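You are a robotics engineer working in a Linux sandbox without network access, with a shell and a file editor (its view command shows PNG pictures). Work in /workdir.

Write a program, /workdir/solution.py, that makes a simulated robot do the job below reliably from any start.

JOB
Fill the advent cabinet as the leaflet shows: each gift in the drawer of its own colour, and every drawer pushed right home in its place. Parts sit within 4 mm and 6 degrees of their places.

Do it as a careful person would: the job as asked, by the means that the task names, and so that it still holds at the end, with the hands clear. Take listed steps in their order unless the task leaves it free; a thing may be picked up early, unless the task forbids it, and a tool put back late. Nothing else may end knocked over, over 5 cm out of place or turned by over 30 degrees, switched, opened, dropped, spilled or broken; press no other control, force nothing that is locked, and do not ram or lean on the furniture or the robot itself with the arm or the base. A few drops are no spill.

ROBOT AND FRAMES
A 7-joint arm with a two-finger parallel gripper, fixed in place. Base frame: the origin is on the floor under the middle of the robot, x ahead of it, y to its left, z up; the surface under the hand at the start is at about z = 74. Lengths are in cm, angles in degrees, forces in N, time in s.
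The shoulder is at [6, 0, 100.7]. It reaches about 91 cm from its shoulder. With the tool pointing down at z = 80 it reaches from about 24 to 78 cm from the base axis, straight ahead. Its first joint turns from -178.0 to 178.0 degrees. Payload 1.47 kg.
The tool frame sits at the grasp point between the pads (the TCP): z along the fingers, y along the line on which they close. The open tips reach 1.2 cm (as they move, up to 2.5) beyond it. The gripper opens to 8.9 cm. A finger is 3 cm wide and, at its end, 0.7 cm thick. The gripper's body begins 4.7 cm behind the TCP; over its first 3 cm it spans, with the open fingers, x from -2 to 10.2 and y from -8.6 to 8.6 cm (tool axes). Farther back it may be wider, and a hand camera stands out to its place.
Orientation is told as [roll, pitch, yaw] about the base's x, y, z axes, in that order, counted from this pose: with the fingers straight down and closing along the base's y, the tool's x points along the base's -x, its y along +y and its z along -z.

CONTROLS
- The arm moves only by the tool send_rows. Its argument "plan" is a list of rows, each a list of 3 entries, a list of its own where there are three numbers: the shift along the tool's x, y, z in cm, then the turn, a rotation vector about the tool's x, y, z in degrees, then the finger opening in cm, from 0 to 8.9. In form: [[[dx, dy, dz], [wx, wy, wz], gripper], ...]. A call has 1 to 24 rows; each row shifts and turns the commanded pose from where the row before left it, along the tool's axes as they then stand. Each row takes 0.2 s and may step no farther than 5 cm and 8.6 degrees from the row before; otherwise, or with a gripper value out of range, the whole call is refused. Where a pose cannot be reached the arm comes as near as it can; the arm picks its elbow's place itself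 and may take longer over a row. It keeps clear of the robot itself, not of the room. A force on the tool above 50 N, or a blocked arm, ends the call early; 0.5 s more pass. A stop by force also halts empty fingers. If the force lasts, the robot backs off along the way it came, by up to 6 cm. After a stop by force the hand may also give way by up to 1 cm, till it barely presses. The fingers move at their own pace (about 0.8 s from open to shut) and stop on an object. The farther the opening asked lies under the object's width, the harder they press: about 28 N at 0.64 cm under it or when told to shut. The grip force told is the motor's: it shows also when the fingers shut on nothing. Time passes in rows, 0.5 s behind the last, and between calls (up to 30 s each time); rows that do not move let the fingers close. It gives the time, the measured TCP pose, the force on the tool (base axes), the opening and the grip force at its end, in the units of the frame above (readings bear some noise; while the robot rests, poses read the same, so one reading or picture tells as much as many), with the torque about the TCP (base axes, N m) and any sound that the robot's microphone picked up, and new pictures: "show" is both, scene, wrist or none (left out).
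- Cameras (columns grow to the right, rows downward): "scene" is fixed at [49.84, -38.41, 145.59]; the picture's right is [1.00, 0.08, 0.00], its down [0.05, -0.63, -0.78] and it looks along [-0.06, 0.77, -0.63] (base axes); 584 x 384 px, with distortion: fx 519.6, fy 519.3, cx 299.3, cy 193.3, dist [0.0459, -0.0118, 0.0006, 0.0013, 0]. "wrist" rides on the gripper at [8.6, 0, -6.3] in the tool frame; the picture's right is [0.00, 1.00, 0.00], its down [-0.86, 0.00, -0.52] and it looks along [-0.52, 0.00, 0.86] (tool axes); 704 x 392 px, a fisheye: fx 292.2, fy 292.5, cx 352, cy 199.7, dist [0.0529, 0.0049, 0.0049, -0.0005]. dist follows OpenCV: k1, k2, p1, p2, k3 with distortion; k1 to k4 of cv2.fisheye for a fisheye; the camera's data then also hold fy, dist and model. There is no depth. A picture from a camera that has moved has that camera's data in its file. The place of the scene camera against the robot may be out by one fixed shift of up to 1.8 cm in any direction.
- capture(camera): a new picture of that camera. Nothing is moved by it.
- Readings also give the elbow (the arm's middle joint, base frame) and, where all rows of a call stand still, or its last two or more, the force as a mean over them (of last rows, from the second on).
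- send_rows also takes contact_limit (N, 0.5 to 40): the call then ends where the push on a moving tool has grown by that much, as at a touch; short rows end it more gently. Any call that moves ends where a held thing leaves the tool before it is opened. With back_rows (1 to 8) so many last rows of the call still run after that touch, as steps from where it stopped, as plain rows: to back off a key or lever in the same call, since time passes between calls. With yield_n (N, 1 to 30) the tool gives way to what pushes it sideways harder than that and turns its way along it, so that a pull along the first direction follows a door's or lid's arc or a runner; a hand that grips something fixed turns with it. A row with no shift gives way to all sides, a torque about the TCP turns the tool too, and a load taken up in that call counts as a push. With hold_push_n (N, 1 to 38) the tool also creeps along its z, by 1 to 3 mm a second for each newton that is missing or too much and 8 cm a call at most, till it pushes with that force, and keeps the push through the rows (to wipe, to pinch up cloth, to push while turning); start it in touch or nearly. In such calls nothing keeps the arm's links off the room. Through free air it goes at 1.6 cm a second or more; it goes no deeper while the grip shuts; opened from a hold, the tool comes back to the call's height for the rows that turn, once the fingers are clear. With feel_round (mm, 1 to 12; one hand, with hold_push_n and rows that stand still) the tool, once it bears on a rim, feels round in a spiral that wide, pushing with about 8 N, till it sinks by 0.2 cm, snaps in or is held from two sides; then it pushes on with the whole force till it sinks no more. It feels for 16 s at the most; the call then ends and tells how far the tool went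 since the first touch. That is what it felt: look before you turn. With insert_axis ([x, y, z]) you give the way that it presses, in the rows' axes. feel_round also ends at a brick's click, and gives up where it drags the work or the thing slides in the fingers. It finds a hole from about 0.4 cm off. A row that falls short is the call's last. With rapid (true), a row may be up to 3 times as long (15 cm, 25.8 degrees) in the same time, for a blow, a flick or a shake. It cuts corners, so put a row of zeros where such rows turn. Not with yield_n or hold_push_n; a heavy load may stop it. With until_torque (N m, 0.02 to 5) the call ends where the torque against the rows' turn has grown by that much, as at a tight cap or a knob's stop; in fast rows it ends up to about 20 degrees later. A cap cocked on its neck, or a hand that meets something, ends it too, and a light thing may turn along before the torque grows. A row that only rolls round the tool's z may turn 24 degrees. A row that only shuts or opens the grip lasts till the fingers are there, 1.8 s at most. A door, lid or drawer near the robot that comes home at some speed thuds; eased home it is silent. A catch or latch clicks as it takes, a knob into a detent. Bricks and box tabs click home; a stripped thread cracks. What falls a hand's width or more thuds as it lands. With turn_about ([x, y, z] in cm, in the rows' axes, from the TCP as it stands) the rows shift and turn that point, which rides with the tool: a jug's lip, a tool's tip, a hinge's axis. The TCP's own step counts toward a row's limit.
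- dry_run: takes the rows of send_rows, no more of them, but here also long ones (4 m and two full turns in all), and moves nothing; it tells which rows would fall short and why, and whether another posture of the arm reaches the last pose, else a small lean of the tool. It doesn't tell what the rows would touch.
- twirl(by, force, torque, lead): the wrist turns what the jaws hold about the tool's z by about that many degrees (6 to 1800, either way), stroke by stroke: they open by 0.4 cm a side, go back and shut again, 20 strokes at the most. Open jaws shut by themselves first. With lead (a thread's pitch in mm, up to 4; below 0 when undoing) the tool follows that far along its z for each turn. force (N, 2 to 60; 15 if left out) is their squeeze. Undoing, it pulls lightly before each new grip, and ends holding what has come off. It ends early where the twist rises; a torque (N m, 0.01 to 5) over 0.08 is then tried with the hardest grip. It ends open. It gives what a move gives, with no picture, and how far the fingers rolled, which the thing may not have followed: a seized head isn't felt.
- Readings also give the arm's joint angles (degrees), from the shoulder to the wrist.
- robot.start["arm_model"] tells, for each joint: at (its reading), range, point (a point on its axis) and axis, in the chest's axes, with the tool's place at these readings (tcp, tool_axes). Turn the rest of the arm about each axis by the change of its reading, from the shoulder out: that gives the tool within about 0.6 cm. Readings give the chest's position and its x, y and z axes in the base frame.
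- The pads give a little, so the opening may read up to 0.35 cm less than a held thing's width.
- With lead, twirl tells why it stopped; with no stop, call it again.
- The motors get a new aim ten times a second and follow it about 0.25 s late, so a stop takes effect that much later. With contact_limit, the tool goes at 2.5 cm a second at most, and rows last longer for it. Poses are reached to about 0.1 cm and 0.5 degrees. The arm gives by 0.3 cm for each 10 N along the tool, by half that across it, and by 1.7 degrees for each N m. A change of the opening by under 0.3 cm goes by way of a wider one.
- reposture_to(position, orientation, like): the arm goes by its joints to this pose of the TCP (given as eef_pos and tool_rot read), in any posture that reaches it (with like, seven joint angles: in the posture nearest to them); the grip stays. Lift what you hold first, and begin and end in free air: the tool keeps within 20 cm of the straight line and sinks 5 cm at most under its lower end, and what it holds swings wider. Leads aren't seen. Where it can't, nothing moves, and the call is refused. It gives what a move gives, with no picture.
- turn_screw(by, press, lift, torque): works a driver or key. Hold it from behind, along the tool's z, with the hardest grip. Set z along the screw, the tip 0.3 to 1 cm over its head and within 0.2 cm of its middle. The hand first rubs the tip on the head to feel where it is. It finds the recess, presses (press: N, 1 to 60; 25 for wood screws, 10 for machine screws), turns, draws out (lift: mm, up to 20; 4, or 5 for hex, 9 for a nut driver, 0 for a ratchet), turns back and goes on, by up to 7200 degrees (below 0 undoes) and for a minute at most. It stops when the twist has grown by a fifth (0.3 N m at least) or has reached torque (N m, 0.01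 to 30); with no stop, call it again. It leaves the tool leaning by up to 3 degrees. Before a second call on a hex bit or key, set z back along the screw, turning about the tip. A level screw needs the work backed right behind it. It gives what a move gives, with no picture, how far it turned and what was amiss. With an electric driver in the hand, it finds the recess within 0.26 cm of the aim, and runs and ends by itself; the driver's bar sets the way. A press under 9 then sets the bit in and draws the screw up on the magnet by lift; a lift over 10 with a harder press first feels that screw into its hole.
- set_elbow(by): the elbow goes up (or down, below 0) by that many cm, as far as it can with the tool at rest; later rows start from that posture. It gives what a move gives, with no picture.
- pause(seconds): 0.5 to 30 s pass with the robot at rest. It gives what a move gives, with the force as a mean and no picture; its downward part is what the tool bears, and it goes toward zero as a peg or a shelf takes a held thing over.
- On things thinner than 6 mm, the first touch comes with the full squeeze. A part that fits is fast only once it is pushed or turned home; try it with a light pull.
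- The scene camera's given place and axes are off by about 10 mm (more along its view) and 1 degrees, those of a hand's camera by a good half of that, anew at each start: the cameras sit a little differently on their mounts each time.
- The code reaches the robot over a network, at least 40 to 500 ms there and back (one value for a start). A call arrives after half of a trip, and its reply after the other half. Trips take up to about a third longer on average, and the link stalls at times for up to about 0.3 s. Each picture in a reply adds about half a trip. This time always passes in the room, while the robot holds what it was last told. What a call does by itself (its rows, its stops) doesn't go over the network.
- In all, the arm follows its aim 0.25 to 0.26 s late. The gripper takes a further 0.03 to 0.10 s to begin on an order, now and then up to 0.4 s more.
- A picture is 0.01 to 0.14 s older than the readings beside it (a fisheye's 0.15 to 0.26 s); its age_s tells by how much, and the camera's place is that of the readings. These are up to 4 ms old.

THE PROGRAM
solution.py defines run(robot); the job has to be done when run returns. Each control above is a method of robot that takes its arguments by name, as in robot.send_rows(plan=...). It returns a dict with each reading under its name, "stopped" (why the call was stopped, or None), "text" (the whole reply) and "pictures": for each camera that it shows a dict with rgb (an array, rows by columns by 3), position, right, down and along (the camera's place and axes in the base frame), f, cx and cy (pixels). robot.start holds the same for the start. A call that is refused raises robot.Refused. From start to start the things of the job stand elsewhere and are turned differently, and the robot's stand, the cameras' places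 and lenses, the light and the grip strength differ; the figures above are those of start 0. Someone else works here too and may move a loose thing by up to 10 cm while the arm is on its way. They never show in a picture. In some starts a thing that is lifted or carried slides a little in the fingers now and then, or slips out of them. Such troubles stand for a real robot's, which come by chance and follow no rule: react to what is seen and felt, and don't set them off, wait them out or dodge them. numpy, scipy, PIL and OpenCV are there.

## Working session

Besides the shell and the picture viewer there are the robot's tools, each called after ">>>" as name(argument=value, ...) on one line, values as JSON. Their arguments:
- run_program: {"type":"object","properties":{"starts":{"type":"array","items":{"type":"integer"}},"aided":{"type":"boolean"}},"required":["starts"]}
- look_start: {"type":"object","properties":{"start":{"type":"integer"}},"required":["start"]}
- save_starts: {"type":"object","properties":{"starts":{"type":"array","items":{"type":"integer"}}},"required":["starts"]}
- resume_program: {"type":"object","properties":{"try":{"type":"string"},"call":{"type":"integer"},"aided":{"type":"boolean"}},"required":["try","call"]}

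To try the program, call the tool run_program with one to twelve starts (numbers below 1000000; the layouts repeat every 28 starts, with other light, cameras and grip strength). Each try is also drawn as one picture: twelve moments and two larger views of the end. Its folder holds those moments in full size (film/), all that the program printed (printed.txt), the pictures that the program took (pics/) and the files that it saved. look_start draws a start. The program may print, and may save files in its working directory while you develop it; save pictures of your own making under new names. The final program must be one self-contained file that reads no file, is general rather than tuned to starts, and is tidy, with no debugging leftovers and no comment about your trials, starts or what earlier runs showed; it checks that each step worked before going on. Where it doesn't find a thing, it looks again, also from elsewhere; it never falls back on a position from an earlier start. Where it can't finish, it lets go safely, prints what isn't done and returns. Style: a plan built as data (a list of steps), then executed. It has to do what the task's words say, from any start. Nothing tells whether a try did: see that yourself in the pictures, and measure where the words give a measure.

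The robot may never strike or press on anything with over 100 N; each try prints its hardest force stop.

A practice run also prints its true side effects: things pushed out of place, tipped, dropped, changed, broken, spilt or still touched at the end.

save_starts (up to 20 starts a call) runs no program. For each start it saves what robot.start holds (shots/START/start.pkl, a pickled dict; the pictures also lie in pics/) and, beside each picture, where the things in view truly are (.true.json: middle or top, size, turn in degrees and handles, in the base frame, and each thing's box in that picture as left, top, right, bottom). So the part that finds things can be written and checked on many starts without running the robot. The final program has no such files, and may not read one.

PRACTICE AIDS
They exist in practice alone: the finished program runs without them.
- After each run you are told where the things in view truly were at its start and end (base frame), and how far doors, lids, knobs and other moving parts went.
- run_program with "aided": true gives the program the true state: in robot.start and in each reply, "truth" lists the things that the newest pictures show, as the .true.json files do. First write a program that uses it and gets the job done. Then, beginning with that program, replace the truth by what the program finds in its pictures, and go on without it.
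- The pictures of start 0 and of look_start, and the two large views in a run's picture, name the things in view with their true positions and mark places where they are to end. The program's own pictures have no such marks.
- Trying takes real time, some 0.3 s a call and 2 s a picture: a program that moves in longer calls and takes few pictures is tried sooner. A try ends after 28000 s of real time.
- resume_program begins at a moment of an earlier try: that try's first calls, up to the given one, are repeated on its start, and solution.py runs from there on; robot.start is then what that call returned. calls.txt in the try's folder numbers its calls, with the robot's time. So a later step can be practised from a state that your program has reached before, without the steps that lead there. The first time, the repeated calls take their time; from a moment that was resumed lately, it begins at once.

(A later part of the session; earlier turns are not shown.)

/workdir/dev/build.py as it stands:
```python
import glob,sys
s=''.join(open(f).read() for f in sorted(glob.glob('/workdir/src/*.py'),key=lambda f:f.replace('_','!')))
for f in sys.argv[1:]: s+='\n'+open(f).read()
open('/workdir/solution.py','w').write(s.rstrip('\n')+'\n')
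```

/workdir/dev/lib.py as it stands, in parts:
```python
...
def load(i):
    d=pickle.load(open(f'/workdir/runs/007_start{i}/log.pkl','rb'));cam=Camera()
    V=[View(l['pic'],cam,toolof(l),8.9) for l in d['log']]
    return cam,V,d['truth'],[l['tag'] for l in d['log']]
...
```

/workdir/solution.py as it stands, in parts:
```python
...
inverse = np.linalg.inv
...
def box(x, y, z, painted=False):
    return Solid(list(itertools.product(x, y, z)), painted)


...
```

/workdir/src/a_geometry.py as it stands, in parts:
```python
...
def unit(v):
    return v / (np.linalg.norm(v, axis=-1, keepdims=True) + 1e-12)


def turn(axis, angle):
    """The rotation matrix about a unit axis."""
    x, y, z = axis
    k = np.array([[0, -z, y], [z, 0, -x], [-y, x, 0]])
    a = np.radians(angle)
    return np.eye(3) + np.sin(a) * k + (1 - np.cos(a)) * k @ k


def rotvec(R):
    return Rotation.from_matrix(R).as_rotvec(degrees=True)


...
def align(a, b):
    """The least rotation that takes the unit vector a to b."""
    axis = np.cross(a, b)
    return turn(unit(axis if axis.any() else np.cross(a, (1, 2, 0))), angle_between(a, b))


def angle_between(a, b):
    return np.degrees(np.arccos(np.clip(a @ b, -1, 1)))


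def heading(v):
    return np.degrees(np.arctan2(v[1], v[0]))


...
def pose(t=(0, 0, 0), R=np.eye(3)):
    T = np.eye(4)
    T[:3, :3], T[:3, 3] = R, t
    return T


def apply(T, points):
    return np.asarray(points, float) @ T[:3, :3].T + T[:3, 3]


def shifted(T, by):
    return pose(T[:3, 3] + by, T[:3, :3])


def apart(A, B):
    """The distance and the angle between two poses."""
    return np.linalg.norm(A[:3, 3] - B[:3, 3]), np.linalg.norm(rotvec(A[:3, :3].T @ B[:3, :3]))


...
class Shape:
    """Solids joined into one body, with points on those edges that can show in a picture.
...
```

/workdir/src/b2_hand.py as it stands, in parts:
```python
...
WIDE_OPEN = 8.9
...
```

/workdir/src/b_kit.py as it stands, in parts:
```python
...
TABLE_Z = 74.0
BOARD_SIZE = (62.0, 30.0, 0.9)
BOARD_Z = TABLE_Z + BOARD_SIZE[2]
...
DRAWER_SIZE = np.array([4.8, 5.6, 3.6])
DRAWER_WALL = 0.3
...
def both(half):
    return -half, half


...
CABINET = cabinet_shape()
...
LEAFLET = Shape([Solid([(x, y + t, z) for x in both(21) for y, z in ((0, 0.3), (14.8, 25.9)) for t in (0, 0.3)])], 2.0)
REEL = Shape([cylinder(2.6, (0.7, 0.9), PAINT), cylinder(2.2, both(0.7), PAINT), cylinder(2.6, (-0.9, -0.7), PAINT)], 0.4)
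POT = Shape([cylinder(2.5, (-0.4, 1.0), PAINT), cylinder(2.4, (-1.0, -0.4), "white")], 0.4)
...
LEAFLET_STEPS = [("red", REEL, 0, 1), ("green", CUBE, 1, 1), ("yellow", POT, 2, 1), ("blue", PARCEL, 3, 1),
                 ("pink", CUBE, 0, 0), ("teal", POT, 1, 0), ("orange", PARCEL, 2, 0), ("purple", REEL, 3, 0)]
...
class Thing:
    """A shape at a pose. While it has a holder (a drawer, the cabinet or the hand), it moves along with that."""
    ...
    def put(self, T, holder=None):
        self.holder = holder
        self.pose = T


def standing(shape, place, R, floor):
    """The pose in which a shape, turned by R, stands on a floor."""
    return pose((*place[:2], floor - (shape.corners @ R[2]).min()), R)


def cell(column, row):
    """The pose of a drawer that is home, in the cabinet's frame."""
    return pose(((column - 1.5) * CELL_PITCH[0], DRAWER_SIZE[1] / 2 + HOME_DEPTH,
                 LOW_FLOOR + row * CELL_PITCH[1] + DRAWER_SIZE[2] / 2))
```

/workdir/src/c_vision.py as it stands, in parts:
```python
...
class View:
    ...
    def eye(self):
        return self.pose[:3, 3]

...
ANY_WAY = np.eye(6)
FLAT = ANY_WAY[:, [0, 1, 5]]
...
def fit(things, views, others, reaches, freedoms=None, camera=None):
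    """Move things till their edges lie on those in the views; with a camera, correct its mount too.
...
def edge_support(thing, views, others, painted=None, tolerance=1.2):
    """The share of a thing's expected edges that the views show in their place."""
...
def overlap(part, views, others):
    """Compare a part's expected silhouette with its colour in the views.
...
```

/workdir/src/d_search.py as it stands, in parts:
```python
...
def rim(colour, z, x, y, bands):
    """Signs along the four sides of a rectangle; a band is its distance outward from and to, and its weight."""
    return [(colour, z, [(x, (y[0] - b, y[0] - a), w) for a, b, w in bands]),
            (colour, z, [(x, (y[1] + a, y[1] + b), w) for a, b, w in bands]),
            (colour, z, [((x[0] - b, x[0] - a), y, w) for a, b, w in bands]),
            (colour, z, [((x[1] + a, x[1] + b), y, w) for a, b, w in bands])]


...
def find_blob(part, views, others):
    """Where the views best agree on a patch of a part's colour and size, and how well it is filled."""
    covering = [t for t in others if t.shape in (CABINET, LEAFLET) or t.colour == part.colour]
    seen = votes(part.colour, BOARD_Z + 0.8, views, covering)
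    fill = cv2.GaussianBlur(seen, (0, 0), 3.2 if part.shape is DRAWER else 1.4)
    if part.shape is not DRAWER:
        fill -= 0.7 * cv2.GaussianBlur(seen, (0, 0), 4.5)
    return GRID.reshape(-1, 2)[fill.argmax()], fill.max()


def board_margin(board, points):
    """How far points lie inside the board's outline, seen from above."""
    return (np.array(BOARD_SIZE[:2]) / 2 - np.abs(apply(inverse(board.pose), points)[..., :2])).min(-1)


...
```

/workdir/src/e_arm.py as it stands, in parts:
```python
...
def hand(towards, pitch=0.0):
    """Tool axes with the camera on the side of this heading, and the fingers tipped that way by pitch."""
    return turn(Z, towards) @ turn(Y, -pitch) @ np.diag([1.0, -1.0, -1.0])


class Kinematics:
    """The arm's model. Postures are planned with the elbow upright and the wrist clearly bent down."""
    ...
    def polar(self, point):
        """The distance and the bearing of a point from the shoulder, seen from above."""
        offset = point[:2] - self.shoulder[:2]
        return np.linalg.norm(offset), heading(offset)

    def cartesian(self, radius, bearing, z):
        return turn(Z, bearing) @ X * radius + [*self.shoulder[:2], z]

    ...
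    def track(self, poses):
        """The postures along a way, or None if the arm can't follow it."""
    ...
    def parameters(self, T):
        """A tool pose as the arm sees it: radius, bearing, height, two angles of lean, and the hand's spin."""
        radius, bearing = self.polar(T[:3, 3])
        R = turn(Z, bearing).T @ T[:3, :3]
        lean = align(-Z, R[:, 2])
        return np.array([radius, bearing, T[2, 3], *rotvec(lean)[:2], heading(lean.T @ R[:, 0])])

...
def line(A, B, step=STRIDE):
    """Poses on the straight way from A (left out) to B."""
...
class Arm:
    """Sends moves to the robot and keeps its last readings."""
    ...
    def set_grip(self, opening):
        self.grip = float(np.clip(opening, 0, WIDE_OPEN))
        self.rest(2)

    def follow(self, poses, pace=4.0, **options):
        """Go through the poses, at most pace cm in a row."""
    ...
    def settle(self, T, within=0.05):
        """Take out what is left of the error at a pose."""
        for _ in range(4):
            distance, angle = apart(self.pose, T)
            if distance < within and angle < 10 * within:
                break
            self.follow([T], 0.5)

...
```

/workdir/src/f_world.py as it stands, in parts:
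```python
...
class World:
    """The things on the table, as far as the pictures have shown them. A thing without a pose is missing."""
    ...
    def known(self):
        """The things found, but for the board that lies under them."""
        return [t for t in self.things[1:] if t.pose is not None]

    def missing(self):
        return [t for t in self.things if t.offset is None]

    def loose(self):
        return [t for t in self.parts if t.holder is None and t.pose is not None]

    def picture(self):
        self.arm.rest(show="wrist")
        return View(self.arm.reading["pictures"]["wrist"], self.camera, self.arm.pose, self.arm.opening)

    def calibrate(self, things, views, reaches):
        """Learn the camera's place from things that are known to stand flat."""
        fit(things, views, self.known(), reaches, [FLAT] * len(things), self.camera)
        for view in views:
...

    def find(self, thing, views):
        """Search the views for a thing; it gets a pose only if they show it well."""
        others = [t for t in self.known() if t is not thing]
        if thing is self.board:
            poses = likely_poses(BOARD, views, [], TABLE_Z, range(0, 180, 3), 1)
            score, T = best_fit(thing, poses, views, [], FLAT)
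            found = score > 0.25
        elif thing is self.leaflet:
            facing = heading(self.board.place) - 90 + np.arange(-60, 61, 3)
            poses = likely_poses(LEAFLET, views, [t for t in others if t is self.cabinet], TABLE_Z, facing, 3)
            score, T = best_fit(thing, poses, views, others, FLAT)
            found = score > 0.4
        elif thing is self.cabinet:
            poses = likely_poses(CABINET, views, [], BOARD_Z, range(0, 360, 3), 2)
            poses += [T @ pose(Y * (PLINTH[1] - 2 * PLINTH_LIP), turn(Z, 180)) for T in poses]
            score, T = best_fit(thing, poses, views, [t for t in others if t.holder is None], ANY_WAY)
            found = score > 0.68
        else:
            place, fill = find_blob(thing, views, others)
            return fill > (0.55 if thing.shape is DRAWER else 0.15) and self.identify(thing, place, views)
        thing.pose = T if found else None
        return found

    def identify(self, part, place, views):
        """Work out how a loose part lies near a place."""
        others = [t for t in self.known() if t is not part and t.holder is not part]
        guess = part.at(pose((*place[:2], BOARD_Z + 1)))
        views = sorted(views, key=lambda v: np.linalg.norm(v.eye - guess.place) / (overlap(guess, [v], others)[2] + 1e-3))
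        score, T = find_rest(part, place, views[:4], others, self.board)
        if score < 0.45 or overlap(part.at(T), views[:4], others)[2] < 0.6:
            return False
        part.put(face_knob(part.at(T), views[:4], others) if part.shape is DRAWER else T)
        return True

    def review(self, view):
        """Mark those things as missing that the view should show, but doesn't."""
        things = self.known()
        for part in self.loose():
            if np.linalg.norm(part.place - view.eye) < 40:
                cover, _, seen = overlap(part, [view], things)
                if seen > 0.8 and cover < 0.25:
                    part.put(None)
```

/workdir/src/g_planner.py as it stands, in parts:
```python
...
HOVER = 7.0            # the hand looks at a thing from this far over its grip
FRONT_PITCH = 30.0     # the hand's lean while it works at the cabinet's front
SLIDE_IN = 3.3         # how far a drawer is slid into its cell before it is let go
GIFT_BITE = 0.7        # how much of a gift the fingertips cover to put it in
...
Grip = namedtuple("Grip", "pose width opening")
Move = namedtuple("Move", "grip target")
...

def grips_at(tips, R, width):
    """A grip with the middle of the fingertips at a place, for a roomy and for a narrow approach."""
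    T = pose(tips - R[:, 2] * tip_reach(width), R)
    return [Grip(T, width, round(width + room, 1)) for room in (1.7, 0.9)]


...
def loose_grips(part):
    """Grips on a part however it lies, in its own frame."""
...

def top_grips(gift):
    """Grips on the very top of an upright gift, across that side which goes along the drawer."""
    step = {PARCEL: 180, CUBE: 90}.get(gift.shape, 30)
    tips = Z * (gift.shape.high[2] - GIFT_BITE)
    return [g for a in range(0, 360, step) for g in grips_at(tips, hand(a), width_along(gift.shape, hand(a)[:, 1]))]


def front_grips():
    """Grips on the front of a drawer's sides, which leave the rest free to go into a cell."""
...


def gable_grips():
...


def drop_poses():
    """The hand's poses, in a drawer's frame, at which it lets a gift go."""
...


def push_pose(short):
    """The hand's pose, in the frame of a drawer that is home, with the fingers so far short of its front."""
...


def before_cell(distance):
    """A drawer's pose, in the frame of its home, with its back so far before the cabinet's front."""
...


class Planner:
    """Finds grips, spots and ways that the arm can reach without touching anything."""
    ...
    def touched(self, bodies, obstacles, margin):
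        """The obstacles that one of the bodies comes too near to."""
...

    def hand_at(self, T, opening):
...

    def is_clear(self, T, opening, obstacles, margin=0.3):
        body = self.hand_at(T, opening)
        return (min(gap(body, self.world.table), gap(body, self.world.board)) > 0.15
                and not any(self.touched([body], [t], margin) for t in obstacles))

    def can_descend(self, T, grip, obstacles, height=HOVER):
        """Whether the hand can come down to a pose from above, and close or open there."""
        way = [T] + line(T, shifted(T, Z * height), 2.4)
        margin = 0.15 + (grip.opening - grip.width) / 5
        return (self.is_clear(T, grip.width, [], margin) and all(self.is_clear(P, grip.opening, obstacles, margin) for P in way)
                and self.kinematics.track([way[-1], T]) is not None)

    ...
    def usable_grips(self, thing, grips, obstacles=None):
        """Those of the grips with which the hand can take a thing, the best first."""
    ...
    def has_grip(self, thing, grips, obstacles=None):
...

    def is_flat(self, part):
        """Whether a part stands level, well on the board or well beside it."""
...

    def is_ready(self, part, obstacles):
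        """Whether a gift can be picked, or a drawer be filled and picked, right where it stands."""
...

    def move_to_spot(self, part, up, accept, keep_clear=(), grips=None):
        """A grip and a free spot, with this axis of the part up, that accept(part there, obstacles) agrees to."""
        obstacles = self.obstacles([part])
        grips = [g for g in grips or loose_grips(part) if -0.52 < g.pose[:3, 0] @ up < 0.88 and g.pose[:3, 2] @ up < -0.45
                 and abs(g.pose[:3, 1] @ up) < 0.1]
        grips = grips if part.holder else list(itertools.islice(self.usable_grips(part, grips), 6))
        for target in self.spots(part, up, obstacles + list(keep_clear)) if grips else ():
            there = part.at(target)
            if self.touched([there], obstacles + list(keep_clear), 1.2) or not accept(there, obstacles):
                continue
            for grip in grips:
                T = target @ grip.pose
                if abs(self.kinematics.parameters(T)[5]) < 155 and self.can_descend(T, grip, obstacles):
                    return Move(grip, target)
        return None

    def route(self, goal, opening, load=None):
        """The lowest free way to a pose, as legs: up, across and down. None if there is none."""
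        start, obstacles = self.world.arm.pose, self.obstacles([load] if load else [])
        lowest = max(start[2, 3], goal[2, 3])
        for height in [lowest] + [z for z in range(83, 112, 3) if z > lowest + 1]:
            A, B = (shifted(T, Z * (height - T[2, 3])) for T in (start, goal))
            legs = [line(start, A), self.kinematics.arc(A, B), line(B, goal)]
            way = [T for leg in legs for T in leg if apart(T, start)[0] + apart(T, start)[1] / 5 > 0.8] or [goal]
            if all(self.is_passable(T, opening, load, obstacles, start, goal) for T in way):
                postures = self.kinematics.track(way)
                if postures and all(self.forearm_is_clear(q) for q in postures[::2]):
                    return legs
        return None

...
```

```bash
cd /workdir && python - <<'E'
s=open('src/f_world.py').read()
s=s.replace("others = [t for t in self.known() if t is not thing]\n        if thing is self.board","others = self.besides(thing)\n        if thing is self.board")
s=s.replace("others = [t for t in self.known() if t is not part and t.holder is not part]","others = self.besides(part)")
s=s.replace("views, [t for t in others if t.holder is None], ANY_WAY)","views, others, ANY_WAY)")
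s=s.replace('''    def missing(self):''','''    def besides(self, thing):
        """The things found, but for this one and what it holds."""
        return [t for t in self.known() if t is not thing and t.holder is not thing and not t.is_packed]

    def missing(self):''')
s=s.replace('''        things = self.known()
        for part in self.loose():
            if np.linalg.norm(part.place - view.eye) < 40:
                cover, _, seen = overlap(part, [view], things)
                if seen > 0.8 and cover < 0.25:
                    part.put(None)
''','''        for part in self.loose():
            if np.linalg.norm(part.place - view.eye) < 40:
                cover, _, seen = overlap(part, [view], self.besides(part))
                if seen > 0.8 and cover < 0.25:
                    part.put(None)

    def follow_cabinet(self, view):
        """Correct the cabinet's place from a near view; it is missing if the view doesn't show it there."""
        cabinet = self.cabinet
        fit([cabinet], [view], self.known(), [14, 8, 5, 3, 3], [FLAT])
        if edge_support(cabinet, [view], self.known(), tolerance=2) < 0.55:
            cabinet.put(None)

    def follow_load(self, load, view):
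        """Find how a held part sits in the fingers. Gives how far it has slid and turned, in the tool's axes."""
        before, R = load.pose, self.arm.pose[:3, :3]
        freedom = np.zeros((6, 3))
        freedom[:3, 0], freedom[:3, 1], freedom[3:, 2] = R[:, 0], R[:, 2], R[:, 1]
        fit([load], [view], self.besides(load), [16, 10, 6, 4, 3], [freedom])
        return R.T @ (load.place - before[:3, 3]), R[:, 1] @ rotvec(load.pose[:3, :3] @ before[:3, :3].T)

    def follow_drawer(self, drawer, view):
        """Find how far out of its cell a drawer stands. Gives False if the view doesn't show it there."""
        along = np.r_[self.cabinet.pose[:3, 1], 0, 0, 0][:, None]
        fit([drawer], [view], self.besides(drawer), [14, 8, 4, 3], [along])
        return overlap(drawer, [view], self.besides(drawer))[0] > 0.5
''')
open('src/f_world.py','w').write(s)
s=open('src/d_search.py').read()
s=s.replace("covering = [t for t in others if t.shape in (CABINET, LEAFLET) or t.colour == part.colour]","covering = [t for t in others if t.shape in (CABINET, LEAFLET) or t.colour == part.colour]")
open('src/d_search.py','w').write(s)
s=open('src/g_planner.py').read()
s=s.replace('''        return (min(gap(body, self.world.table), gap(body, self.world.board)) > 0.15
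''','''        return (all(gap(body, floor) > 0.15 for floor in (self.world.table, self.world.board) if floor.pose is not None)
''')
s=s.replace('''    def can_descend(self, T, grip, obstacles, height=HOVER):
        """Whether the hand can come down to a pose from above, and close or open there."""
        way = [T] + line(T, shifted(T, Z * height), 2.4)''','''    def can_descend(self, T, grip, obstacles):
        """Whether the hand can come down to a pose from above, and close or open there."""
        way = [T] + line(T, above(T), 2.4)''')
s=s.replace('''def grips_at(''','''def above(T):
    """The pose over a grip from which the hand looks and comes down; the gable's grip is high already."""
    return shifted(T, Z * (HOVER if T[2, 3] < BOARD_Z + 12 else HOVER - 2))


def grips_at(''',1)
s=s.replace('''    def route(self''','''    def relocation(self, part, keep_clear=()):
        """A move that makes a part ready, or brings it nearer to that. A toppled one is turned a quarter at a time."""
        up = part.pose[2, :3]
        axis = np.eye(3)[np.abs(up).argmax()] * np.sign(up[np.abs(up).argmax()])
        if part.shape in (REEL, POT) and not axis[2]:
            axis = unit(up * (1, 1, 0))

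        def can_be_righted(there, obstacles):
            return self.has_grip(there, grips_for(loose_grips(there), Z), obstacles)

        if axis[2] > 0:
            aims = [(Z, self.is_ready), (Z, lambda *_: True)]
        elif axis[2] < 0:
            aims = [(side, can_be_righted) for side in (Y, X, -Y, -X)] + [(axis, lambda *_: True)]
        else:
            aims = [(Z, self.is_ready), (axis, can_be_righted)]
        return next(filter(None, (self.move_to_spot(part, *aim, keep_clear) for aim in aims)), None)

    def in_the_way(self, part):
        """The fewest things that must go for the hand to take a part, and the hand where it would grip."""
        fixed = [t for t in self.obstacles([part]) if t.shape in (CABINET, LEAFLET)]
        for standing_by in (fixed, [t for t in fixed if t.shape is LEAFLET]):
            options = []
            for grip in itertools.islice(self.usable_grips(part, loose_grips(part), standing_by), 20):
                T = part.pose @ grip.pose
                hands = [self.hand_at(P, grip.opening) for P in (T, shifted(T, Z * 3.5), above(T))]
                options.append((self.touched(hands, self.obstacles([part]), 0.6), hands))
            options = [(things, hands) for things, hands in options if things]
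            if options:
                return min(options, key=lambda o: len(o[0]))
        return [], []

    def lane(self, cabinet, home):
        """The hand's poses as it brings a drawer down before a cell, slides it in and pushes it home."""
        grip = front_grips()[0].pose
        way = [cabinet @ home @ before_cell(d) @ grip for d in (LOOK_GAP, 0.5, -SLIDE_IN)]
        return [shifted(way[0], Z * 4), *way, cabinet @ home @ push_pose(0)]

    def is_workable(self, T):
        """Whether a cabinet at this pose stands flat on the board with all of its cells in easy reach."""
        plinth = apply(T, CABINET.solids[0].corners)
        lanes = [self.lane(T, cell(column, row)) for column in (0, 3) for row in (0, 1)]
        leaflet = [t for t in self.obstacles() if t.shape is LEAFLET]
        return (board_margin(self.world.board, plinth).min() > -0.5 and angle_between(T[:3, 2], Z) < 1.5
                and abs(self.kinematics.parameters(lanes[0][1])[5] + self.kinematics.parameters(lanes[3][1])[5]) < 110
                and all(self.kinematics.track(way) and self.is_clear(way[-1], 6, leaflet) for way in lanes))

    def cabinet_move(self, keep_clear=()):
        """A move that makes the cabinet workable with the fewest parts in its way, and those parts."""
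        cabinet, board = self.world.cabinet, self.world.board.pose
        if board[:2, 1] @ (board[:2, 3] - self.kinematics.shoulder[:2]) < 0:
            board = board @ pose(R=turn(Z, 180))
        fixed = [t for t in self.obstacles([cabinet]) if t.shape is LEAFLET]
        options = []
        for x, y in itertools.product(range(-15, 16, 3), (6, 3, 0)):
            there = cabinet.at(board @ pose((x, y, BOARD_SIZE[2])))
            if not self.touched([there], [*fixed, *keep_clear], 1.5):
                crowd = self.touched([there], self.world.loose(), 2.4)
                options.append((len(crowd) + abs(x) / 7 + (6 - y) / 3, there.pose, crowd))
        grips = list(self.usable_grips(cabinet, gable_grips(), fixed))
        for _, target, crowd in sorted(options, key=lambda o: o[0]):
            for grip in grips if self.is_workable(target) else ():
                if self.can_descend(target @ grip.pose, grip, fixed):
                    return Move(grip, target), crowd
        return None, []

    def route(self''')
s=s.replace('''    def move_to_spot(self, part, up, accept, keep_clear=(), grips=None):''','''    def move_to_spot(self, part, up, accept, keep_clear=(), held_by=None):''')
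a=s.index("        grips = [g for g in grips or loose_grips");b=s.index("        for target in self.spots")
s=s[:a]+'''        grips = [held_by] if held_by else list(itertools.islice(self.usable_grips(part, grips_for(loose_grips(part), up)), 6))
'''+s[b:]
s=s.replace('''def top_grips(''','''def grips_for(grips, up):
    """Those grips with which a part can be set down with this axis up."""
    return [g for g in grips for x, y, z in [up @ g.pose[:3, :3]] if -0.52 < x < 0.88 and abs(y) < 0.1 and z < 0]


def top_grips(''')
s=s.replace("SLIDE_IN = ","LOOK_GAP = 3.5         # a held drawer waits this far before its cell while the camera takes aim\nSLIDE_IN = ")
open('src/g_planner.py','w').write(s)
E
cat > src/h_job.py <<'E'
# ---------------------------------------------------------------- handling things

# Where the hand looks over the table from: radius, bearing, height, pitch and spin.
LOOKOUTS = [(43, 50, 103, 38, 0), (47, 88, 103, 31, 0), (67, 80, 106, 22, 0), (70, 54, 106, 20, 0),
            (68, 26, 106, 24, 0), (46, 10, 103, 35, 0), (46, 55, 103, 25, -100)]
FURTHER_LOOKOUTS = [(42, -25, 103, 25, 0), (66, -5, 106, 25, 0), (40, 30, 104, 0, 0), (40, 75, 104, 0, 0),
                    (64, 100, 106, 25, 0), (44, 120, 103, 25, 0)]

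# Sideways and upward shifts tried, one after the other, where a drawer meets the rim of its cell.
NUDGES = [(0, 0), (0, 0.12), (0, -0.12), (0.15, 0), (-0.15, 0), (0, 0.25), (0, -0.22)]


class Setback(Exception):
    """Something didn't go as planned; the hand is free to move, and the step can be tried again."""


class Handler:
    """Looks for things, picks them up and puts them down."""

    def __init__(self, robot):
        self.arm, self.kinematics = Arm(robot), Kinematics(robot.start)
        self.world = World(self.arm)
        self.planner = Planner(self.kinematics, self.world)
        self.load = self.grip = None

    # ---- moving

    def move(self, poses, pace=4.0, **options):
        """Follow the poses. Gives False if something stopped the arm; a lost load is a setback."""
        arrived = self.arm.follow(poses, pace, **options)
        if self.load and self.arm.opening < 0.5 * self.grip.width or (
                self.load and not arrived and "left" in (self.arm.reading["stopped"] or "").split()):
            lost, self.load = self.load, None
            lost.put(None)
            raise Setback(f"the {lost.name} slipped out of the fingers")
        return arrived

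    def travel(self, goal, opening=None):
        """Go to a pose by a free way; empty fingers take the opening on the way."""
        opening = self.grip.width if self.load else opening
        legs = self.planner.route(goal, max(opening, self.arm.opening), self.load)
        if legs is None:
            raise Setback("there is no free way")
        self.arm.grip = self.arm.grip if self.load else opening
        for leg in legs:
            if max(apart(self.arm.pose, leg[-1])) > 0.3 and not self.move(leg):
                raise Setback("the arm was stopped on its way")

    def feel_down(self, T, limit=4.0):
        """Come down to a pose, the last of it slowly. Gives how far over it something stopped the hand."""
        self.move(line(self.arm.pose, shifted(T, Z * 0.9), 0.5) + line(shifted(T, Z * 0.9), T, 0.16), contact_limit=limit)
        return self.arm.pose[2, 3] - T[2, 3]

    # ---- looking

    def look(self):
        """Take a picture; whatever it shows to be gone is searched in it, and is a setback if not found."""
        view = self.world.picture()
        missing = self.world.missing()
        self.world.review(view)
        for thing in [t for t in self.world.missing() if t not in missing]:
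            if not self.world.find(thing, [view]):
                raise Setback(f"the {thing.name} is no longer where it was")
        return view

    def look_from(self, radius, bearing, z, pitch, spin):
        self.travel(pose(self.kinematics.cartesian(radius, bearing, z), hand(bearing + spin, pitch)), WIDE_OPEN)
        return self.world.picture()

    def survey(self):
        """Look over the whole table, learn the camera's place and find all things."""
        world = self.world
        views = [self.look_from(*lookout) for lookout in LOOKOUTS]
        if not world.find(world.board, views):
            views += [self.look_from(*lookout) for lookout in FURTHER_LOOKOUTS]
            if not world.find(world.board, views):
                raise Setback("the board isn't to be seen")
        world.calibrate([world.board], views, [10, 7, 4, 3])
        for thing in world.missing():
            world.find(thing, views)
        level = [d for d in world.drawers.values() if d.pose is not None and self.planner.is_flat(d)]
        world.calibrate([world.board, *level], views, [4, 3, 3])
        if world.cabinet.pose is not None:
            fit([world.cabinet], views, world.known(), [4, 3, 3])
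        self.search()

    def search(self):
        """Look for what is missing: first from over the hand's place, then from all round."""
        radius, bearing = self.kinematics.polar(self.arm.pose[:3, 3])
        around = sorted(LOOKOUTS, key=lambda at: abs(at[1] - bearing) + abs(at[0] - radius))
        views = []
        for lookout in [(np.clip(radius - 4, 42, 66), bearing, 100, 25, 0), *around, *FURTHER_LOOKOUTS]:
            if not self.world.missing():
                break
            views.append(self.look_from(*lookout))
            self.world.review(views[-1])
            for thing in self.world.missing():
                if thing.colour or len(views) > 2:
                    self.world.find(thing, views)

    def inspect(self, thing):
        """Look closely at the thing under the hand; at one that may lean, from two sides."""
        views = [self.look()]
        if thing is self.world.cabinet:
            self.world.follow_cabinet(views[0])
        else:
            if thing.tilt > 1 or abs(board_margin(self.world.board, thing.place)) < thing.shape.high[1] + 0.3:
                here = self.arm.pose
                for by in ((0, 5, 0), (0, -5, 0), (-4, 0, 0)):
                    aside = shifted(here @ pose(by), Z * 2)
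                    if self.planner.route(aside, self.arm.opening):
                        self.travel(aside, self.arm.grip)
                        views.append(self.look())
                        break
            if not self.world.find(thing, views):
                thing.put(None)
        if thing.pose is None:
            raise Setback(f"the {thing.name} is no longer where it was")
        return views[0]

    # ---- gripping

    def reach_for(self, thing, choose):
        """Bring the hand over a thing and look at it, till the move that choose() gives can start from there."""
        move = choose()
        for _ in range(4):
            if move is None:
                break
            self.travel(above(thing.pose @ move.grip.pose), move.grip.opening)
            place = thing.place
            view = self.inspect(thing)
            move = choose()
            if move and np.linalg.norm(thing.place - place) < 1.5:
                return move, view
        raise Setback(f"the {thing.name} can't be gripped as it lies")

    def pick(self, thing, grip):
        T = thing.pose @ grip.pose
        distance, angle = apart(self.arm.pose, above(T))
        if distance > 1 or angle > 6 or abs(grip.opening - self.arm.grip) > 0.05:
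            self.travel(above(T), grip.opening)
        else:
            self.move([above(T)])
        if self.feel_down(T) > 0.35:
            self.move([above(T)], 2)
            raise Setback(f"the fingers met something on their way to the {thing.name}")
        self.arm.settle(T, 0.12)
        self.arm.set_grip(0)
        if not -0.35 < self.arm.opening - grip.width < 0.3 or self.arm.opening < 0.15:
            self.arm.set_grip(max(grip.opening, self.arm.opening + 0.6))
            self.move([above(T)], 2)
            raise Setback(f"the fingers didn't close squarely on the {thing.name}")
        # The pads centre the thing and square it up; along them it stays where it was.
        offset = inverse(self.arm.pose) @ thing.pose
        square = inverse(grip.pose)
        offset[1, 3], offset[:3, :3] = square[1, 3], align(offset[:3, :3] @ grip.pose[:3, 1], Y) @ offset[:3, :3]
        thing.put(self.arm.pose @ offset, self.arm)
        self.load, self.grip = thing, grip
        self.move([shifted(self.arm.pose, Z), above(self.arm.pose)], 1.5)

    def let_go(self, opening, holder=None):
        thing, T = self.load, self.load.pose
        self.arm.set_grip(opening)
        thing.put(T, holder)
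        self.load = None

    def set_down(self, target):
        """Carry the load to a pose on the board and leave it there."""
        thing, planner = self.load, self.planner
        T = target @ inverse(thing.offset)
        self.travel(above(T))
        self.look()
        obstacles = planner.obstacles([thing])
        if planner.touched([thing.at(target)], obstacles, 0.3) or not planner.is_clear(T, self.grip.opening, obstacles, 0.1):
            raise Setback(f"the spot for the {thing.name} is no longer free")
        self.feel_down(T, 9.0 if thing is self.world.cabinet else 3.0)
        self.let_go(self.grip.opening)
        thing.put(target)
        self.move([above(T)], 2)

    def relocate(self, part, keep_clear=(), patience=2):
        """Move a part to a handier spot; whatever keeps the hand from it goes first."""
        if self.planner.relocation(part, keep_clear) is None and patience:
            things, hands = self.planner.in_the_way(part)
            for other in things:
                if other is self.world.cabinet:
                    self.move_cabinet([*hands, part])
                elif other.colour and other.holder is None:
                    self.relocate(other, [*keep_clear, *hands], patience - 1)
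        move, _ = self.reach_for(part, lambda: self.planner.relocation(part, keep_clear))
        self.pick(part, move.grip)
        self.set_down(move.target)

    def make_ready(self, part):
        for _ in range(4):
            if part.pose is None:
                raise Setback(f"the {part.name} isn't to be seen")
            if self.planner.is_ready(part, self.planner.obstacles([part])):
                return
            self.relocate(part)
        raise Setback(f"the {part.name} won't stand where it can be used")

    def move_cabinet(self, keep_clear=()):
        """Lift the cabinet by its gable and stand it on the board, facing the robot."""
        cabinet = self.world.cabinet
        move, crowd = self.planner.cabinet_move(keep_clear)
        if move is None:
            raise Setback("there is no spot for the cabinet")
        room = Thing("room", Shape([box(both(14), (-3, 12), (0, 12))], 2.0), T=move.target)
        for part in crowd:
            self.relocate(part, [room], 1)
        self.reach_for(cabinet, lambda: move)
        self.pick(cabinet, move.grip)
        self.set_down(move.target)
        self.world.follow_cabinet(self.look())

    def regroup(self):
        """After a setback: find what is missing, and put down what is held."""
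        self.search()
        if self.load:
            def anywhere(*_):
                return True

            if self.load is self.world.cabinet:
                move, _ = self.planner.cabinet_move()
            else:
                grip = self.grip._replace(pose=inverse(self.load.offset))
                ups = sorted((*np.eye(3), *-np.eye(3)), key=lambda axis: -axis @ self.load.pose[2, :3])
                move = (self.planner.move_to_spot(self.load, ups[0], self.planner.is_ready, held_by=grip)
                        or self.planner.move_to_spot(self.load, ups[0], anywhere, held_by=grip))
            if move:
                self.set_down(move.target)

    def withdraw(self):
        """Let go of anything still held, on whatever lies below, and lift the hand clear."""
        if self.load:
            self.load.put(self.load.pose, self.arm)
            self.arm.follow([shifted(self.arm.pose, Z * (TABLE_Z - self.load.bottom))], 0.4, contact_limit=8)
            self.let_go(self.arm.opening + 1)
            self.arm.follow([above(self.arm.pose)], 2)
        try:
            self.look_from(*LOOKOUTS[0])
        except Setback:
            self.arm.follow([shifted(self.arm.pose, Z * 15)], 1, contact_limit=8)


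# ---------------------------------------------------------------- the steps of the job

class Job(Handler):
    """Each step has an action, and a test of whether it is done."""

    def __init__(self, robot):
        super().__init__(robot)
        self.homes = {colour: cell(column, row) for colour, _, column, row in LEAFLET_STEPS}
        self.checked = False

    def is_surveyed(self):
        return self.world.board.pose is not None and self.world.cabinet.pose is not None

    def cabinet_stands(self):
        return self.world.cabinet.pose is not None and self.planner.is_workable(self.world.cabinet.pose)

    def is_packed(self, colour):
        return self.world.gifts[colour].is_packed

    def is_slid_in(self, colour):
        return self.world.drawers[colour].holder is self.world.cabinet

    def standing_out(self, colour):
        return self.homes[colour][1, 3] - self.world.drawers[colour].offset[1, 3]

    def is_home(self, colour):
        return self.is_slid_in(colour) and self.standing_out(colour) < 0.22

    def is_checked(self):
        return self.checked

    def grip_choice(self, part, grips):
        """Gives a function that picks the best usable one of the grips."""
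        return lambda: next((Move(g, None) for g in self.planner.usable_grips(part, grips) if self.planner.is_flat(part)), None)

    def pack(self, colour):
        """Put a gift into the middle of its drawer."""
        world, drawer, gift = self.world, self.world.drawers[colour], self.world.gifts[colour]
        self.make_ready(drawer)
        self.make_ready(gift)
        move, _ = self.reach_for(gift, self.grip_choice(gift, top_grips(gift)))
        self.pick(gift, move.grip)
        drops = [Grip(T, move.grip.width, move.grip.width + 0.9) for T in drop_poses()]
        drop, _ = self.reach_for(drawer, self.grip_choice(drawer, drops))
        slid, turned = world.follow_load(gift, _)
        if abs(gift.offset[0, 3]) > 0.45 or abs(slid[2]) > 0.5 or abs(turned) > 15:
            raise Setback(f"the {gift.name} has slid in the fingers")
        T = drawer.pose @ drop.grip.pose @ pose(-X * gift.offset[0, 3])
        self.move([above(T), shifted(T, Z * 3)], 2)
        self.arm.settle(shifted(T, Z * 3), 0.08)
        if self.feel_down(T, 3.0) > 0.4:
            self.move([above(T)], 2)
            raise Setback(f"the {gift.name} met the rim of its drawer")
        self.arm.settle(T, 0.08)
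        self.let_go(self.arm.opening + 0.5)
        gift.put(drawer.pose @ standing(gift.shape, (0, 0), np.eye(3), DRAWER_WALL - DRAWER_SIZE[2] / 2), drawer)
        self.move([shifted(T, Z), above(T)], 1.5)

    def slide_in(self, colour):
        """Take a filled drawer by its front and slide it well into its cell."""
        world, planner, drawer, home = self.world, self.planner, self.world.drawers[colour], self.homes[colour]
        grip = front_grips()[0]
        lane = planner.lane(world.cabinet.pose, home)
        sweep = [planner.hand_at(T, 5.8) for T in lane] + [drawer.at(T @ inverse(grip.pose)) for T in lane[:4]]
        for part in planner.touched(sweep, [t for t in world.loose() if t is not drawer], 0.6):
            self.relocate(part, sweep)
        self.make_ready(drawer)
        self.reach_for(drawer, self.grip_choice(drawer, [grip]))
        self.pick(drawer, grip)
        self.travel(lane[1])
        for nudge in NUDGES:
            if self.try_cell(drawer, home @ pose((nudge[0], 0, nudge[1]))):
                break
        else:
            raise Setback(f"the {drawer.name} won't go into its cell")
        depth = (inverse(world.cabinet.pose @ home) @ drawer.pose)[1, 3]
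        self.let_go(self.arm.opening + 0.8, world.cabinet)
        drawer.offset = home @ pose(Y * depth)
        self.move([world.cabinet.pose @ home @ push_pose(1 - depth)], 1.5)

    def try_cell(self, drawer, home):
        """Take aim and slide the held drawer in. Gives False, with the hand back, if it meets the cell's rim."""
        world, start = self.world, self.arm.pose
        view = self.look()
        world.follow_cabinet(view)
        if world.cabinet.pose is None:
            raise Setback("the cabinet is no longer where it was")
        gripped = drawer.offset
        slid, turned = world.follow_load(drawer, view)
        if np.linalg.norm(slid) > 0.6 or abs(turned) > 10:
            raise Setback(f"the {drawer.name} has slid in the fingers")
        if np.linalg.norm(slid) < 0.25 and abs(turned) < 3:
            drawer.offset = gripped

        def at(distance):
            return world.cabinet.pose @ home @ before_cell(distance) @ inverse(drawer.offset)

        def distance():
            return (inverse(drawer.pose) @ world.cabinet.pose @ home @ before_cell(0))[1, 3]

        self.move([at(1.5), at(0.5)], 0.7)
        self.arm.settle(at(0.5))
        self.move([at(-0.6)], 0.14, contact_limit=3)
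        if distance() > -0.35:
            self.move([at(1), start], 1)
            return False
        for _ in range(4):
            if self.move([at(-SLIDE_IN)], 0.25, contact_limit=3.5) or distance() < 0.4 - SLIDE_IN:
                break
        if distance() > -2:
            self.move([at(1), start], 0.5)
            return False
        return True

    def push_home(self, colour):
        """Ease a drawer home with the fingertips on both sides of its knob, and see that it is."""
        world, drawer = self.world, self.world.drawers[colour]

        def at(short):
            return world.cabinet.pose @ self.homes[colour] @ push_pose(short)

        ready = at(self.standing_out(colour) + 1)
        if apart(self.arm.pose, ready)[0] > 1:
            self.travel(at(7), 2.1)
        self.arm.set_grip(2.1)
        self.move([ready], 1)
        self.arm.settle(ready, 0.12)
        self.move([at(0.6)], 0.35, contact_limit=5)
        self.move([at(-0.2)], 0.08, contact_limit=2.5)
        drawer.offset = self.homes[colour]
        self.move([at(2), at(7)], 2)
        self.see_drawers([colour])

    def see_drawers(self, colours):
        view = self.look()
        self.world.follow_cabinet(view)
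        if self.world.cabinet.pose is None:
            raise Setback("the cabinet is no longer where it was")
        for drawer in [self.world.drawers[c] for c in colours]:
            if not self.world.follow_drawer(drawer, view):
                drawer.put(None)
                raise Setback(f"the {drawer.name} isn't in its cell")

    def check(self):
        """Look at the cabinet's front once more, half by half."""
        for columns in ((0, 1), (2, 3)):
            self.travel(self.world.cabinet.pose @ cell(np.mean(columns), 1) @ push_pose(9), WIDE_OPEN)
            self.see_drawers([c for c, _, column, _ in LEAFLET_STEPS if column in columns and self.is_slid_in(c)])
        self.checked = True


# ---------------------------------------------------------------- the plan

Step = namedtuple("Step", "text action test arguments needs")
TRIES = 8


def make_plan():
    """The steps in the leaflet's order. A step can begin once the steps that it needs are done."""
    survey = Step("find the things", Job.survey, Job.is_surveyed, (), ())
    cabinet = Step("stand the cabinet on the board", Job.move_cabinet, Job.cabinet_stands, (), (survey,))
    plan = [survey, cabinet]
    for colour, _, _, _ in LEAFLET_STEPS:
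        pack = Step(f"put the {colour} gift into its drawer", Job.pack, Job.is_packed, (colour,), (survey,))
        slide = Step(f"slide the {colour} drawer into its cell", Job.slide_in, Job.is_slid_in, (colour,), (cabinet, pack))
        plan += [pack, slide, Step(f"push the {colour} drawer home", Job.push_home, Job.is_home, (colour,), (cabinet, slide))]
    return plan + [Step("check the cabinet", Job.check, Job.is_checked, (), (cabinet,))]


def run(robot):
    job, plan, tries = Job(robot), make_plan(), Counter()

    def is_done(step):
        return step.test(job, *step.arguments)

    def next_step():
        """The first step that is open; one that a later mishap has undone comes up again."""
        return next((s for s in plan if tries[s] < TRIES and all(map(is_done, s.needs)) and not is_done(s)), None)

    upset = False
    while step := next_step():
        tries[step] += 1
        try:
            if upset:
                job.regroup()
                upset = False
            else:
                print(step.text)
                step.action(job, *step.arguments)
        except (Setback, robot.Refused) as setback:
            print(f"  {setback}")
            upset = True
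    job.withdraw()
    undone = [step.text for step in plan if not is_done(step)]
    print("Not done: " + "; ".join(undone) if undone else "The cabinet is filled.")
E
cat > exp/debug.py <<'E'

import pickle, time, sys, traceback, builtins
np.set_printoptions(precision=2,suppress=True,linewidth=200)
_LOG=[];_T0=time.time();_J=[None]
def _wrap(cls,name,after):
    f=getattr(cls,name)
    def g(self,*a,**k):
        r=f(self,*a,**k);after(self,r,*a,**k);return r
    setattr(cls,name,g)
def _state(w): return {t.name:(None if t.pose is None else t.pose.copy(),getattr(t.holder,'name','arm') if t.holder else None) for t in w.things}
def _pic(w,v):
    r=w.arm.reading;p=dict(r['pictures']['wrist']);p['rgb']=cv2.imencode('.png',p['rgb'])[1]
    fr=[f.name for f in traceback.extract_stack()[-7:-2] if f.name!='g']
    _LOG.append(dict(tag='>'.join(fr[-3:]),pic=p,tool=w.arm.pose,opening=r['opening'],truth=r.get('truth'),state=_state(w),error=w.camera.error.copy(),gain=w.camera.gain,t=r['t']))
    with open('log.pkl','ab') as f: pickle.dump(_LOG.pop(),f)
    _N[0]+=1
_N=[-1];_C=[0]
_wrap(World,'picture',_pic)
def D(*a): print(f'    [{_N[0]} c{_C[0]}]',*a)
def _note(arm,r,reading):
    _C[0]+=reading is not arm.robot.start
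    odd=[k for k in reading if k.startswith('out of') or 'sound' in k or 'heard' in k]
    q=np.array(reading['joint angles'])
    if reading['stopped'] or odd or abs(q[2])>35 or q[5]<5: D('t%.0f'%reading['t'],(reading['stopped'] or '')[:110],[(k[:12],str(reading[k])[:80]) for k in odd],'F',np.array(reading['wrist_force']),'q',q.round())
_wrap(Arm,'note',_note)
def _find(w,r,t,views):
    if len(views)<5 and r and t.colour:
        o=w.besides(t);c=overlap(t,views,o)
        if c[0]<0.8 or t.tilt>1: D('find',t.name,t.place,'tilt %.0f'%t.tilt,np.array(c))
    elif not r: D('NOT FOUND',t.name,len(views))
_wrap(World,'find',_find)
_wrap(World,'follow_load',lambda w,r,l,v:D('load',l.name,r[0],'%.1f'%r[1]))
_fc=World.follow_cabinet
def _follow(w,v):
    b=w.cabinet.pose;_fc(w,v)
    if w.cabinet.pose is not None:
        d=inverse(b)@w.cabinet.pose;D('cab',d[:2,3],'%.2f'%heading(d[:3,0]),'sup %.2f'%edge_support(w.cabinet,[v],w.known(),tolerance=2))
World.follow_cabinet=_follow
_wrap(World,'follow_drawer',lambda w,r,d,v:D('home',d.name,r,'%.2f'%(d.offset[1,3]-cell(0,0)[1,3]),'%.2f'%overlap(d,[v],w.besides(d))[0]))
_wrap(Handler,'pick',lambda h,r,t,g:D('picked',t.name,'op',h.arm.opening,'of %.2f'%g.width,h.kinematics.parameters(t.pose@g.pose).round()))
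_wrap(Handler,'set_down',lambda h,r,T:D('set down',T[:3,3]))
_wrap(Job,'try_cell',lambda h,r,d,home:D('cell',r,np.array(h.arm.reading['wrist_force'])@h.world.cabinet.pose[:3,:3],'q',np.round(h.arm.reading['joint angles'])))
_wrap(Handler,'survey',lambda h,r:D('cam',h.world.camera.error[:3,3],rotvec(h.world.camera.error[:3,:3]),'missing',[t.name for t in h.world.missing()],'odd',[(t.name,round(t.tilt)) for t in h.world.known() if t.tilt>1]))
_run=run
def run(robot):
    _run(robot);D('real %.0f cpu %.0f'%(time.time()-_T0,time.process_time()))
E
sed -i 's/Step("find the things", Job.survey,/Step("find the things", lambda j: j.survey(),/' /dev/null; python dev/build.py exp/debug.py; python -c "import solution"
```

```text
sed: couldn't edit /dev/null: not a regular file
```

>>> run_program(starts=[2], aided=true)

```text
start 2: the program ran to its end; ended at 1873 s after 770 calls; force stops 0; side effects: none; picture: runs/009_start2/film.png
truly, at the start (base frame, cm): advent cabinet middle [40.6, 50.5, 83.5], turned -45.0 degrees; red drawer middle [24.5, 59.1, 76.7], turned -45.0 degrees; red ribbon reel middle [21.1, 41.4, 75.8], turned 29.0 degrees; green drawer middle [38.7, 25.9, 76.7], turned 127.0 degrees; green ink cube middle [51.3, 52.2, 74.9], turned -145.0 degrees; yellow drawer middle [61.1, 25.7, 76.5], turned 91.0 degrees; yellow glitter pot middle [30.3, 44.5, 75.9], turned 72.0 degrees; blue drawer middle [7.5, 55.9, 76.7], turned 80.0 degrees; blue tiny parcel middle [35.1, 32.5, 75.8], turned -160.0 degrees; pink drawer middle [44.1, 17.9, 76.7], turned 179.0 degrees; pink ink cube middle [15.0, 39.1, 75.3], turned 46.0 degrees; teal drawer middle [18.3, 65.3, 76.7], turned -45.0 degrees; teal glitter pot middle [15.5, 71.1,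 75.0], turned 5.0 degrees; orange drawer middle [18.2, 49.1, 76.7], turned 56.0 degrees; orange tiny parcel middle [39.7, 34.6, 75.8], turned 50.0 degrees; purple drawer middle [54.1, 35.7, 76.7], turned 134.0 degrees
truly, at the end (base frame, cm): advent cabinet middle [40.6, 50.5, 83.5], turned -45.0 degrees; red drawer middle [30.7, 31.5, 76.7], turned -79.0 degrees; red ribbon reel middle [31.5, 31.7, 76.2], turned 60.0 degrees; green drawer middle [39.0, 25.3, 76.7], turned 112.0 degrees; green ink cube middle [51.3, 52.2, 74.9], turned -145.0 degrees; yellow drawer middle [50.8, 23.6, 76.7], turned -22.0 degrees; yellow glitter pot middle [51.5, 24.2, 76.3], turned -60.0 degrees; blue drawer middle [7.5, 55.9, 76.7], turned 80.0 degrees; blue tiny parcel middle [6.7, 55.9, 76.2], turned -100.0 degrees; pink drawer middle [26.8, 42.0, 76.7], turned 14.0 degrees; pink ink cube middle [26.1, 42.7, 76.2], turned 172.0 degrees; teal drawer middle [18.3, 59.9, 76.7], turned 29.0 degrees; teal glitter pot middle [15.5, 71.1, 75.0], turned 5.0 degrees; orange drawer middle [15.6, 47.1, 76.7], turned 29.0 degrees; orange tiny parcel middle [23.9, 50.5, 75.8], turned -58.0 degrees; purple drawer middle [53.7, 32.9, 76.7], turned -15.0 degrees
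  56.]
    [163 c751] find purple gift [46.68 29.1  75.8 ] tilt 0 [0.72 0.   1.  ]
    [163 c752] t1836  [] F [ 0.1  0.  -1. ] q [-23.  29.  64. 118. -33.  53.  82.]
    [163 c753] t1840  [] F [-0.3 -0.6 -0.3] q [-16.  36.  55. 119. -42.  47.  87.]
    [163 c754] t1841  [] F [ 0.5 -0.1 -0.4] q [-16.  37.  55. 119. -42.  47.  86.]
    [163 c755] t1843  [] F [-0.7  0.6  0.3] q [-16.  37.  55. 119. -42.  47.  87.]
    [163 c756] t1845  [] F [-0.7  0.3 -0.2] q [-23.  29.  63. 118. -32.  54.  80.]
    [163 c756] picked purple gift op 2.58 of 2.60 [ 50.  35.  86.  -0.   0. -58.]
    [163 c757] t1846  [] F [-0.3  0.1  0.2] q [-25.  28.  66. 116. -31.  56.  80.]
    [163 c758] t1847  [] F [ 0.4 -0.1 -0.2] q [ -8.  41.  57.  96. -37.  64.  74.]
    [163 c759] t1848  [] F [ 0.5  0.8 -0.9] q [ -9.  40.  57.  96. -37.  65.  73.]
    [163 c760] t1850  [] F [ 0.5 -0.2 -0.6] q [ -9.  40.  57.  96. -37.  65.  73.]
    [164 c760] load purple gift [0.01 0.   0.1 ] -16.7
  the purple gift has slid in the fingers
    [164 c761] t1853  [] F [0.  0.6 0.1] q [ -9.  18.  56. 120. -39.  57. 113.]
    [164 c762] t1854  [] F [-0.4  0.5  0.5] q [ -7.  20.  54. 120. -41.  54. 115.]
    [164 c763] t1855  [] F [ 0.6  0.3 -0.8] q [ -7.  20.  54. 120. -41.  54. 115.]
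    [165 c764] t1860 stopped in row 19: the force on the tool changed by as much as was asked; the commanded pose now lies on the r [] F [-0.1 -0.7  0.1] q [ -2.  29.  47. 122. -53.  50. 125.]
    [165 c765] t1862  [] F [-0.7 -0.4  0.2] q [ -2.  29.  47. 122. -53.  50. 125.]
    [165 c766] t1864  [] F [0.1 0.9 0.2] q [ -6.  20.  53. 121. -41.  54. 116.]
    [165 c766] set down [45.62 29.29 75.8 ]
    [165 c767] t1866  [] F [ 0.1 -0.7 -0.3] q [-12.   2.  58. 107. -20.  72.  95.]
Not done: stand the cabinet on the board; slide the red drawer into its cell; push the red drawer home; put the green gift into its drawer; slide the green drawer into its cell; push the green drawer home; slide the yellow drawer into its cell; push the yellow drawer home; slide the blue drawer into its cell; push the blue drawer home; slide the pink drawer into its cell; push the pink drawer home; put the teal gift into its drawer; slide the teal drawer into its cell; push the teal drawer home; put the orange gift into its drawer; slide the orange drawer into its cell; push the orange drawer home; put the purple gift into its drawer; slide the purple drawer into its cell; push the purple drawer home; check the cabinet
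    [166 c770] real 2076 cpu 327
```

```bash
cd /workdir; grep -v '\] t[0-9]*  \[\] F' runs/009_start2/printed.txt | cut -c1-170 | sed 's/the force on the tool changed.*\[\] F/F/' | head -75; grep '\] t[0-9]*  \[\] F' runs/009_start2/printed.txt | head -3; ls runs/009_start2; head -c 600 runs/009_start2/calls.txt
```

```text
find the things
    [6 c20] NOT FOUND pink gift 7
    [6 c20] NOT FOUND orange gift 7
    [7 c23] NOT FOUND yellow gift 1
    [7 c23] NOT FOUND pink gift 1
    [7 c23] NOT FOUND orange gift 1
    [8 c26] find yellow gift [30.25 44.37 75.9 ] tilt 0 [ 0.48 -0.23  2.  ]
    [8 c26] NOT FOUND pink gift 2
    [8 c26] NOT FOUND orange gift 2
    [9 c28] NOT FOUND pink gift 3
    [9 c28] NOT FOUND orange gift 3
    [10 c32] NOT FOUND pink gift 4
    [10 c32] NOT FOUND orange gift 4
    [11 c35] NOT FOUND pink gift 5
    [11 c35] NOT FOUND orange gift 5
    [12 c38] NOT FOUND pink gift 6
    [12 c38] NOT FOUND orange gift 6
    [13 c43] NOT FOUND pink gift 7
    [13 c43] NOT FOUND orange gift 7
    [14 c46] NOT FOUND pink gift 8
    [14 c46] NOT FOUND orange gift 8
    [15 c49] NOT FOUND pink gift 9
    [15 c49] NOT FOUND orange gift 9
    [16 c53] NOT FOUND pink gift 10
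    [16 c53] NOT FOUND orange gift 10
    [17 c56] NOT FOUND pink gift 11
    [17 c56] NOT FOUND orange gift 11
    [18 c58] NOT FOUND pink gift 12
    [18 c58] NOT FOUND orange gift 12
    [19 c62] NOT FOUND pink gift 13
    [19 c62] NOT FOUND orange gift 13
    [20 c65] NOT FOUND pink gift 14
    [20 c65] NOT FOUND orange gift 14
    [20 c65] cam [ 0.74 -0.24  1.18] [-0.06  0.01  0.45] missing ['pink gift', 'orange gift'] odd [('yellow drawer', 15)]
stand the cabinet on the board
  there is no spot for the cabinet
    [21 c68] find pink gift [15.54 38.72 75.25] tilt 83 [ 0.79 -0.25  1.  ]
    [21 c68] find orange gift [39.61 34.6  75.8 ] tilt 0 [0.53 0.   1.  ]
stand the cabinet on the board
  there is no spot for the cabinet
stand the cabinet on the board
  there is no spot for the cabinet
stand the cabinet on the board
  there is no spot for the cabinet
put the red gift into its drawer
    [22 c77] picked red gift op 2.6 of 2.63 [44. 70. 86.  0.  0.  2.]
    [23 c81] load red gift [ 0.   -0.    0.05] -6.2
put the green gift into its drawer
    [24 c92] NOT FOUND pink gift 1
  the pink gift is no longer where it was
    [25 c96] NOT FOUND pink gift 1
    [26 c99] NOT FOUND pink gift 2
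    [26 c99] NOT FOUND orange gift 2
    [27 c101] NOT FOUND pink gift 3
    [27 c101] NOT FOUND orange gift 3
    [28 c104] NOT FOUND pink gift 4
    [28 c104] NOT FOUND orange gift 4
    [29 c108] NOT FOUND pink gift 5
    [29 c108] NOT FOUND orange gift 5
    [30 c111] NOT FOUND pink gift 6
    [30 c111] NOT FOUND orange gift 6
    [31 c114] NOT FOUND pink gift 7
    [31 c114] NOT FOUND orange gift 7
    [32 c118] NOT FOUND pink gift 8
    [32 c118] NOT FOUND orange gift 8
    [33 c122] NOT FOUND pink gift 9
    [33 c122] NOT FOUND orange gift 9
    [34 c126] NOT FOUND pink gift 10
    [34 c126] NOT FOUND orange gift 10
    [35 c129] NOT FOUND pink gift 11
    [35 c129] NOT FOUND orange gift 11
    [36 c131] NOT FOUND pink gift 12
    [36 c131] NOT FOUND orange gift 12
    [37 c135] NOT FOUND pink gift 13
    [37 c135] NOT FOUND orange gift 13
    [1 c7] t16  [] F [ 0.2  0.2 -0.5] q [ 49.  26.  40.  81. -21.  58.  11.]
    [1 c8] t17  [] F [ 0.9 -0.3 -0.8] q [ 50.  26.  40.  81. -21.  58.  12.]
    [1 c9] t18  [] F [-1.  -0.2 -0.5] q [ 50.  26.  40.  81. -21.  58.  12.]
calls.txt
film
film.png
log.pkl
pics
printed.txt
solution.py
1 5.5 s send_rows
2 6.9 s send_rows
3 7.9 s send_rows
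4 11.3 s send_rows
5 12.3 s send_rows
6 13.7 s send_rows
7 16.2 s send_rows
8 17.3 s send_rows
9 18.3 s send_rows
10 21.7 s send_rows
11 22.7 s send_rows
12 23.7 s send_rows
13 27.2 s send_rows
14 28.3 s send_rows
15 29.3 s send_rows
16 32.5 s send_rows
17 33.7 s send_rows
18 34.8 s send_rows
19 38.8 s send_rows
20 39.9 s send_rows
21 70.7 s send_rows
22 71.9 s send_rows
23 73.0 s send_rows
24 75.7 s send_rows
25 80.4 s send_rows
26 81.4 s send_rows
27 88.1 s send_rows
28 89.1 s send_rows
29 91.6 s send_rows
30 95.2 s send_rows
31 97.0 s se
```

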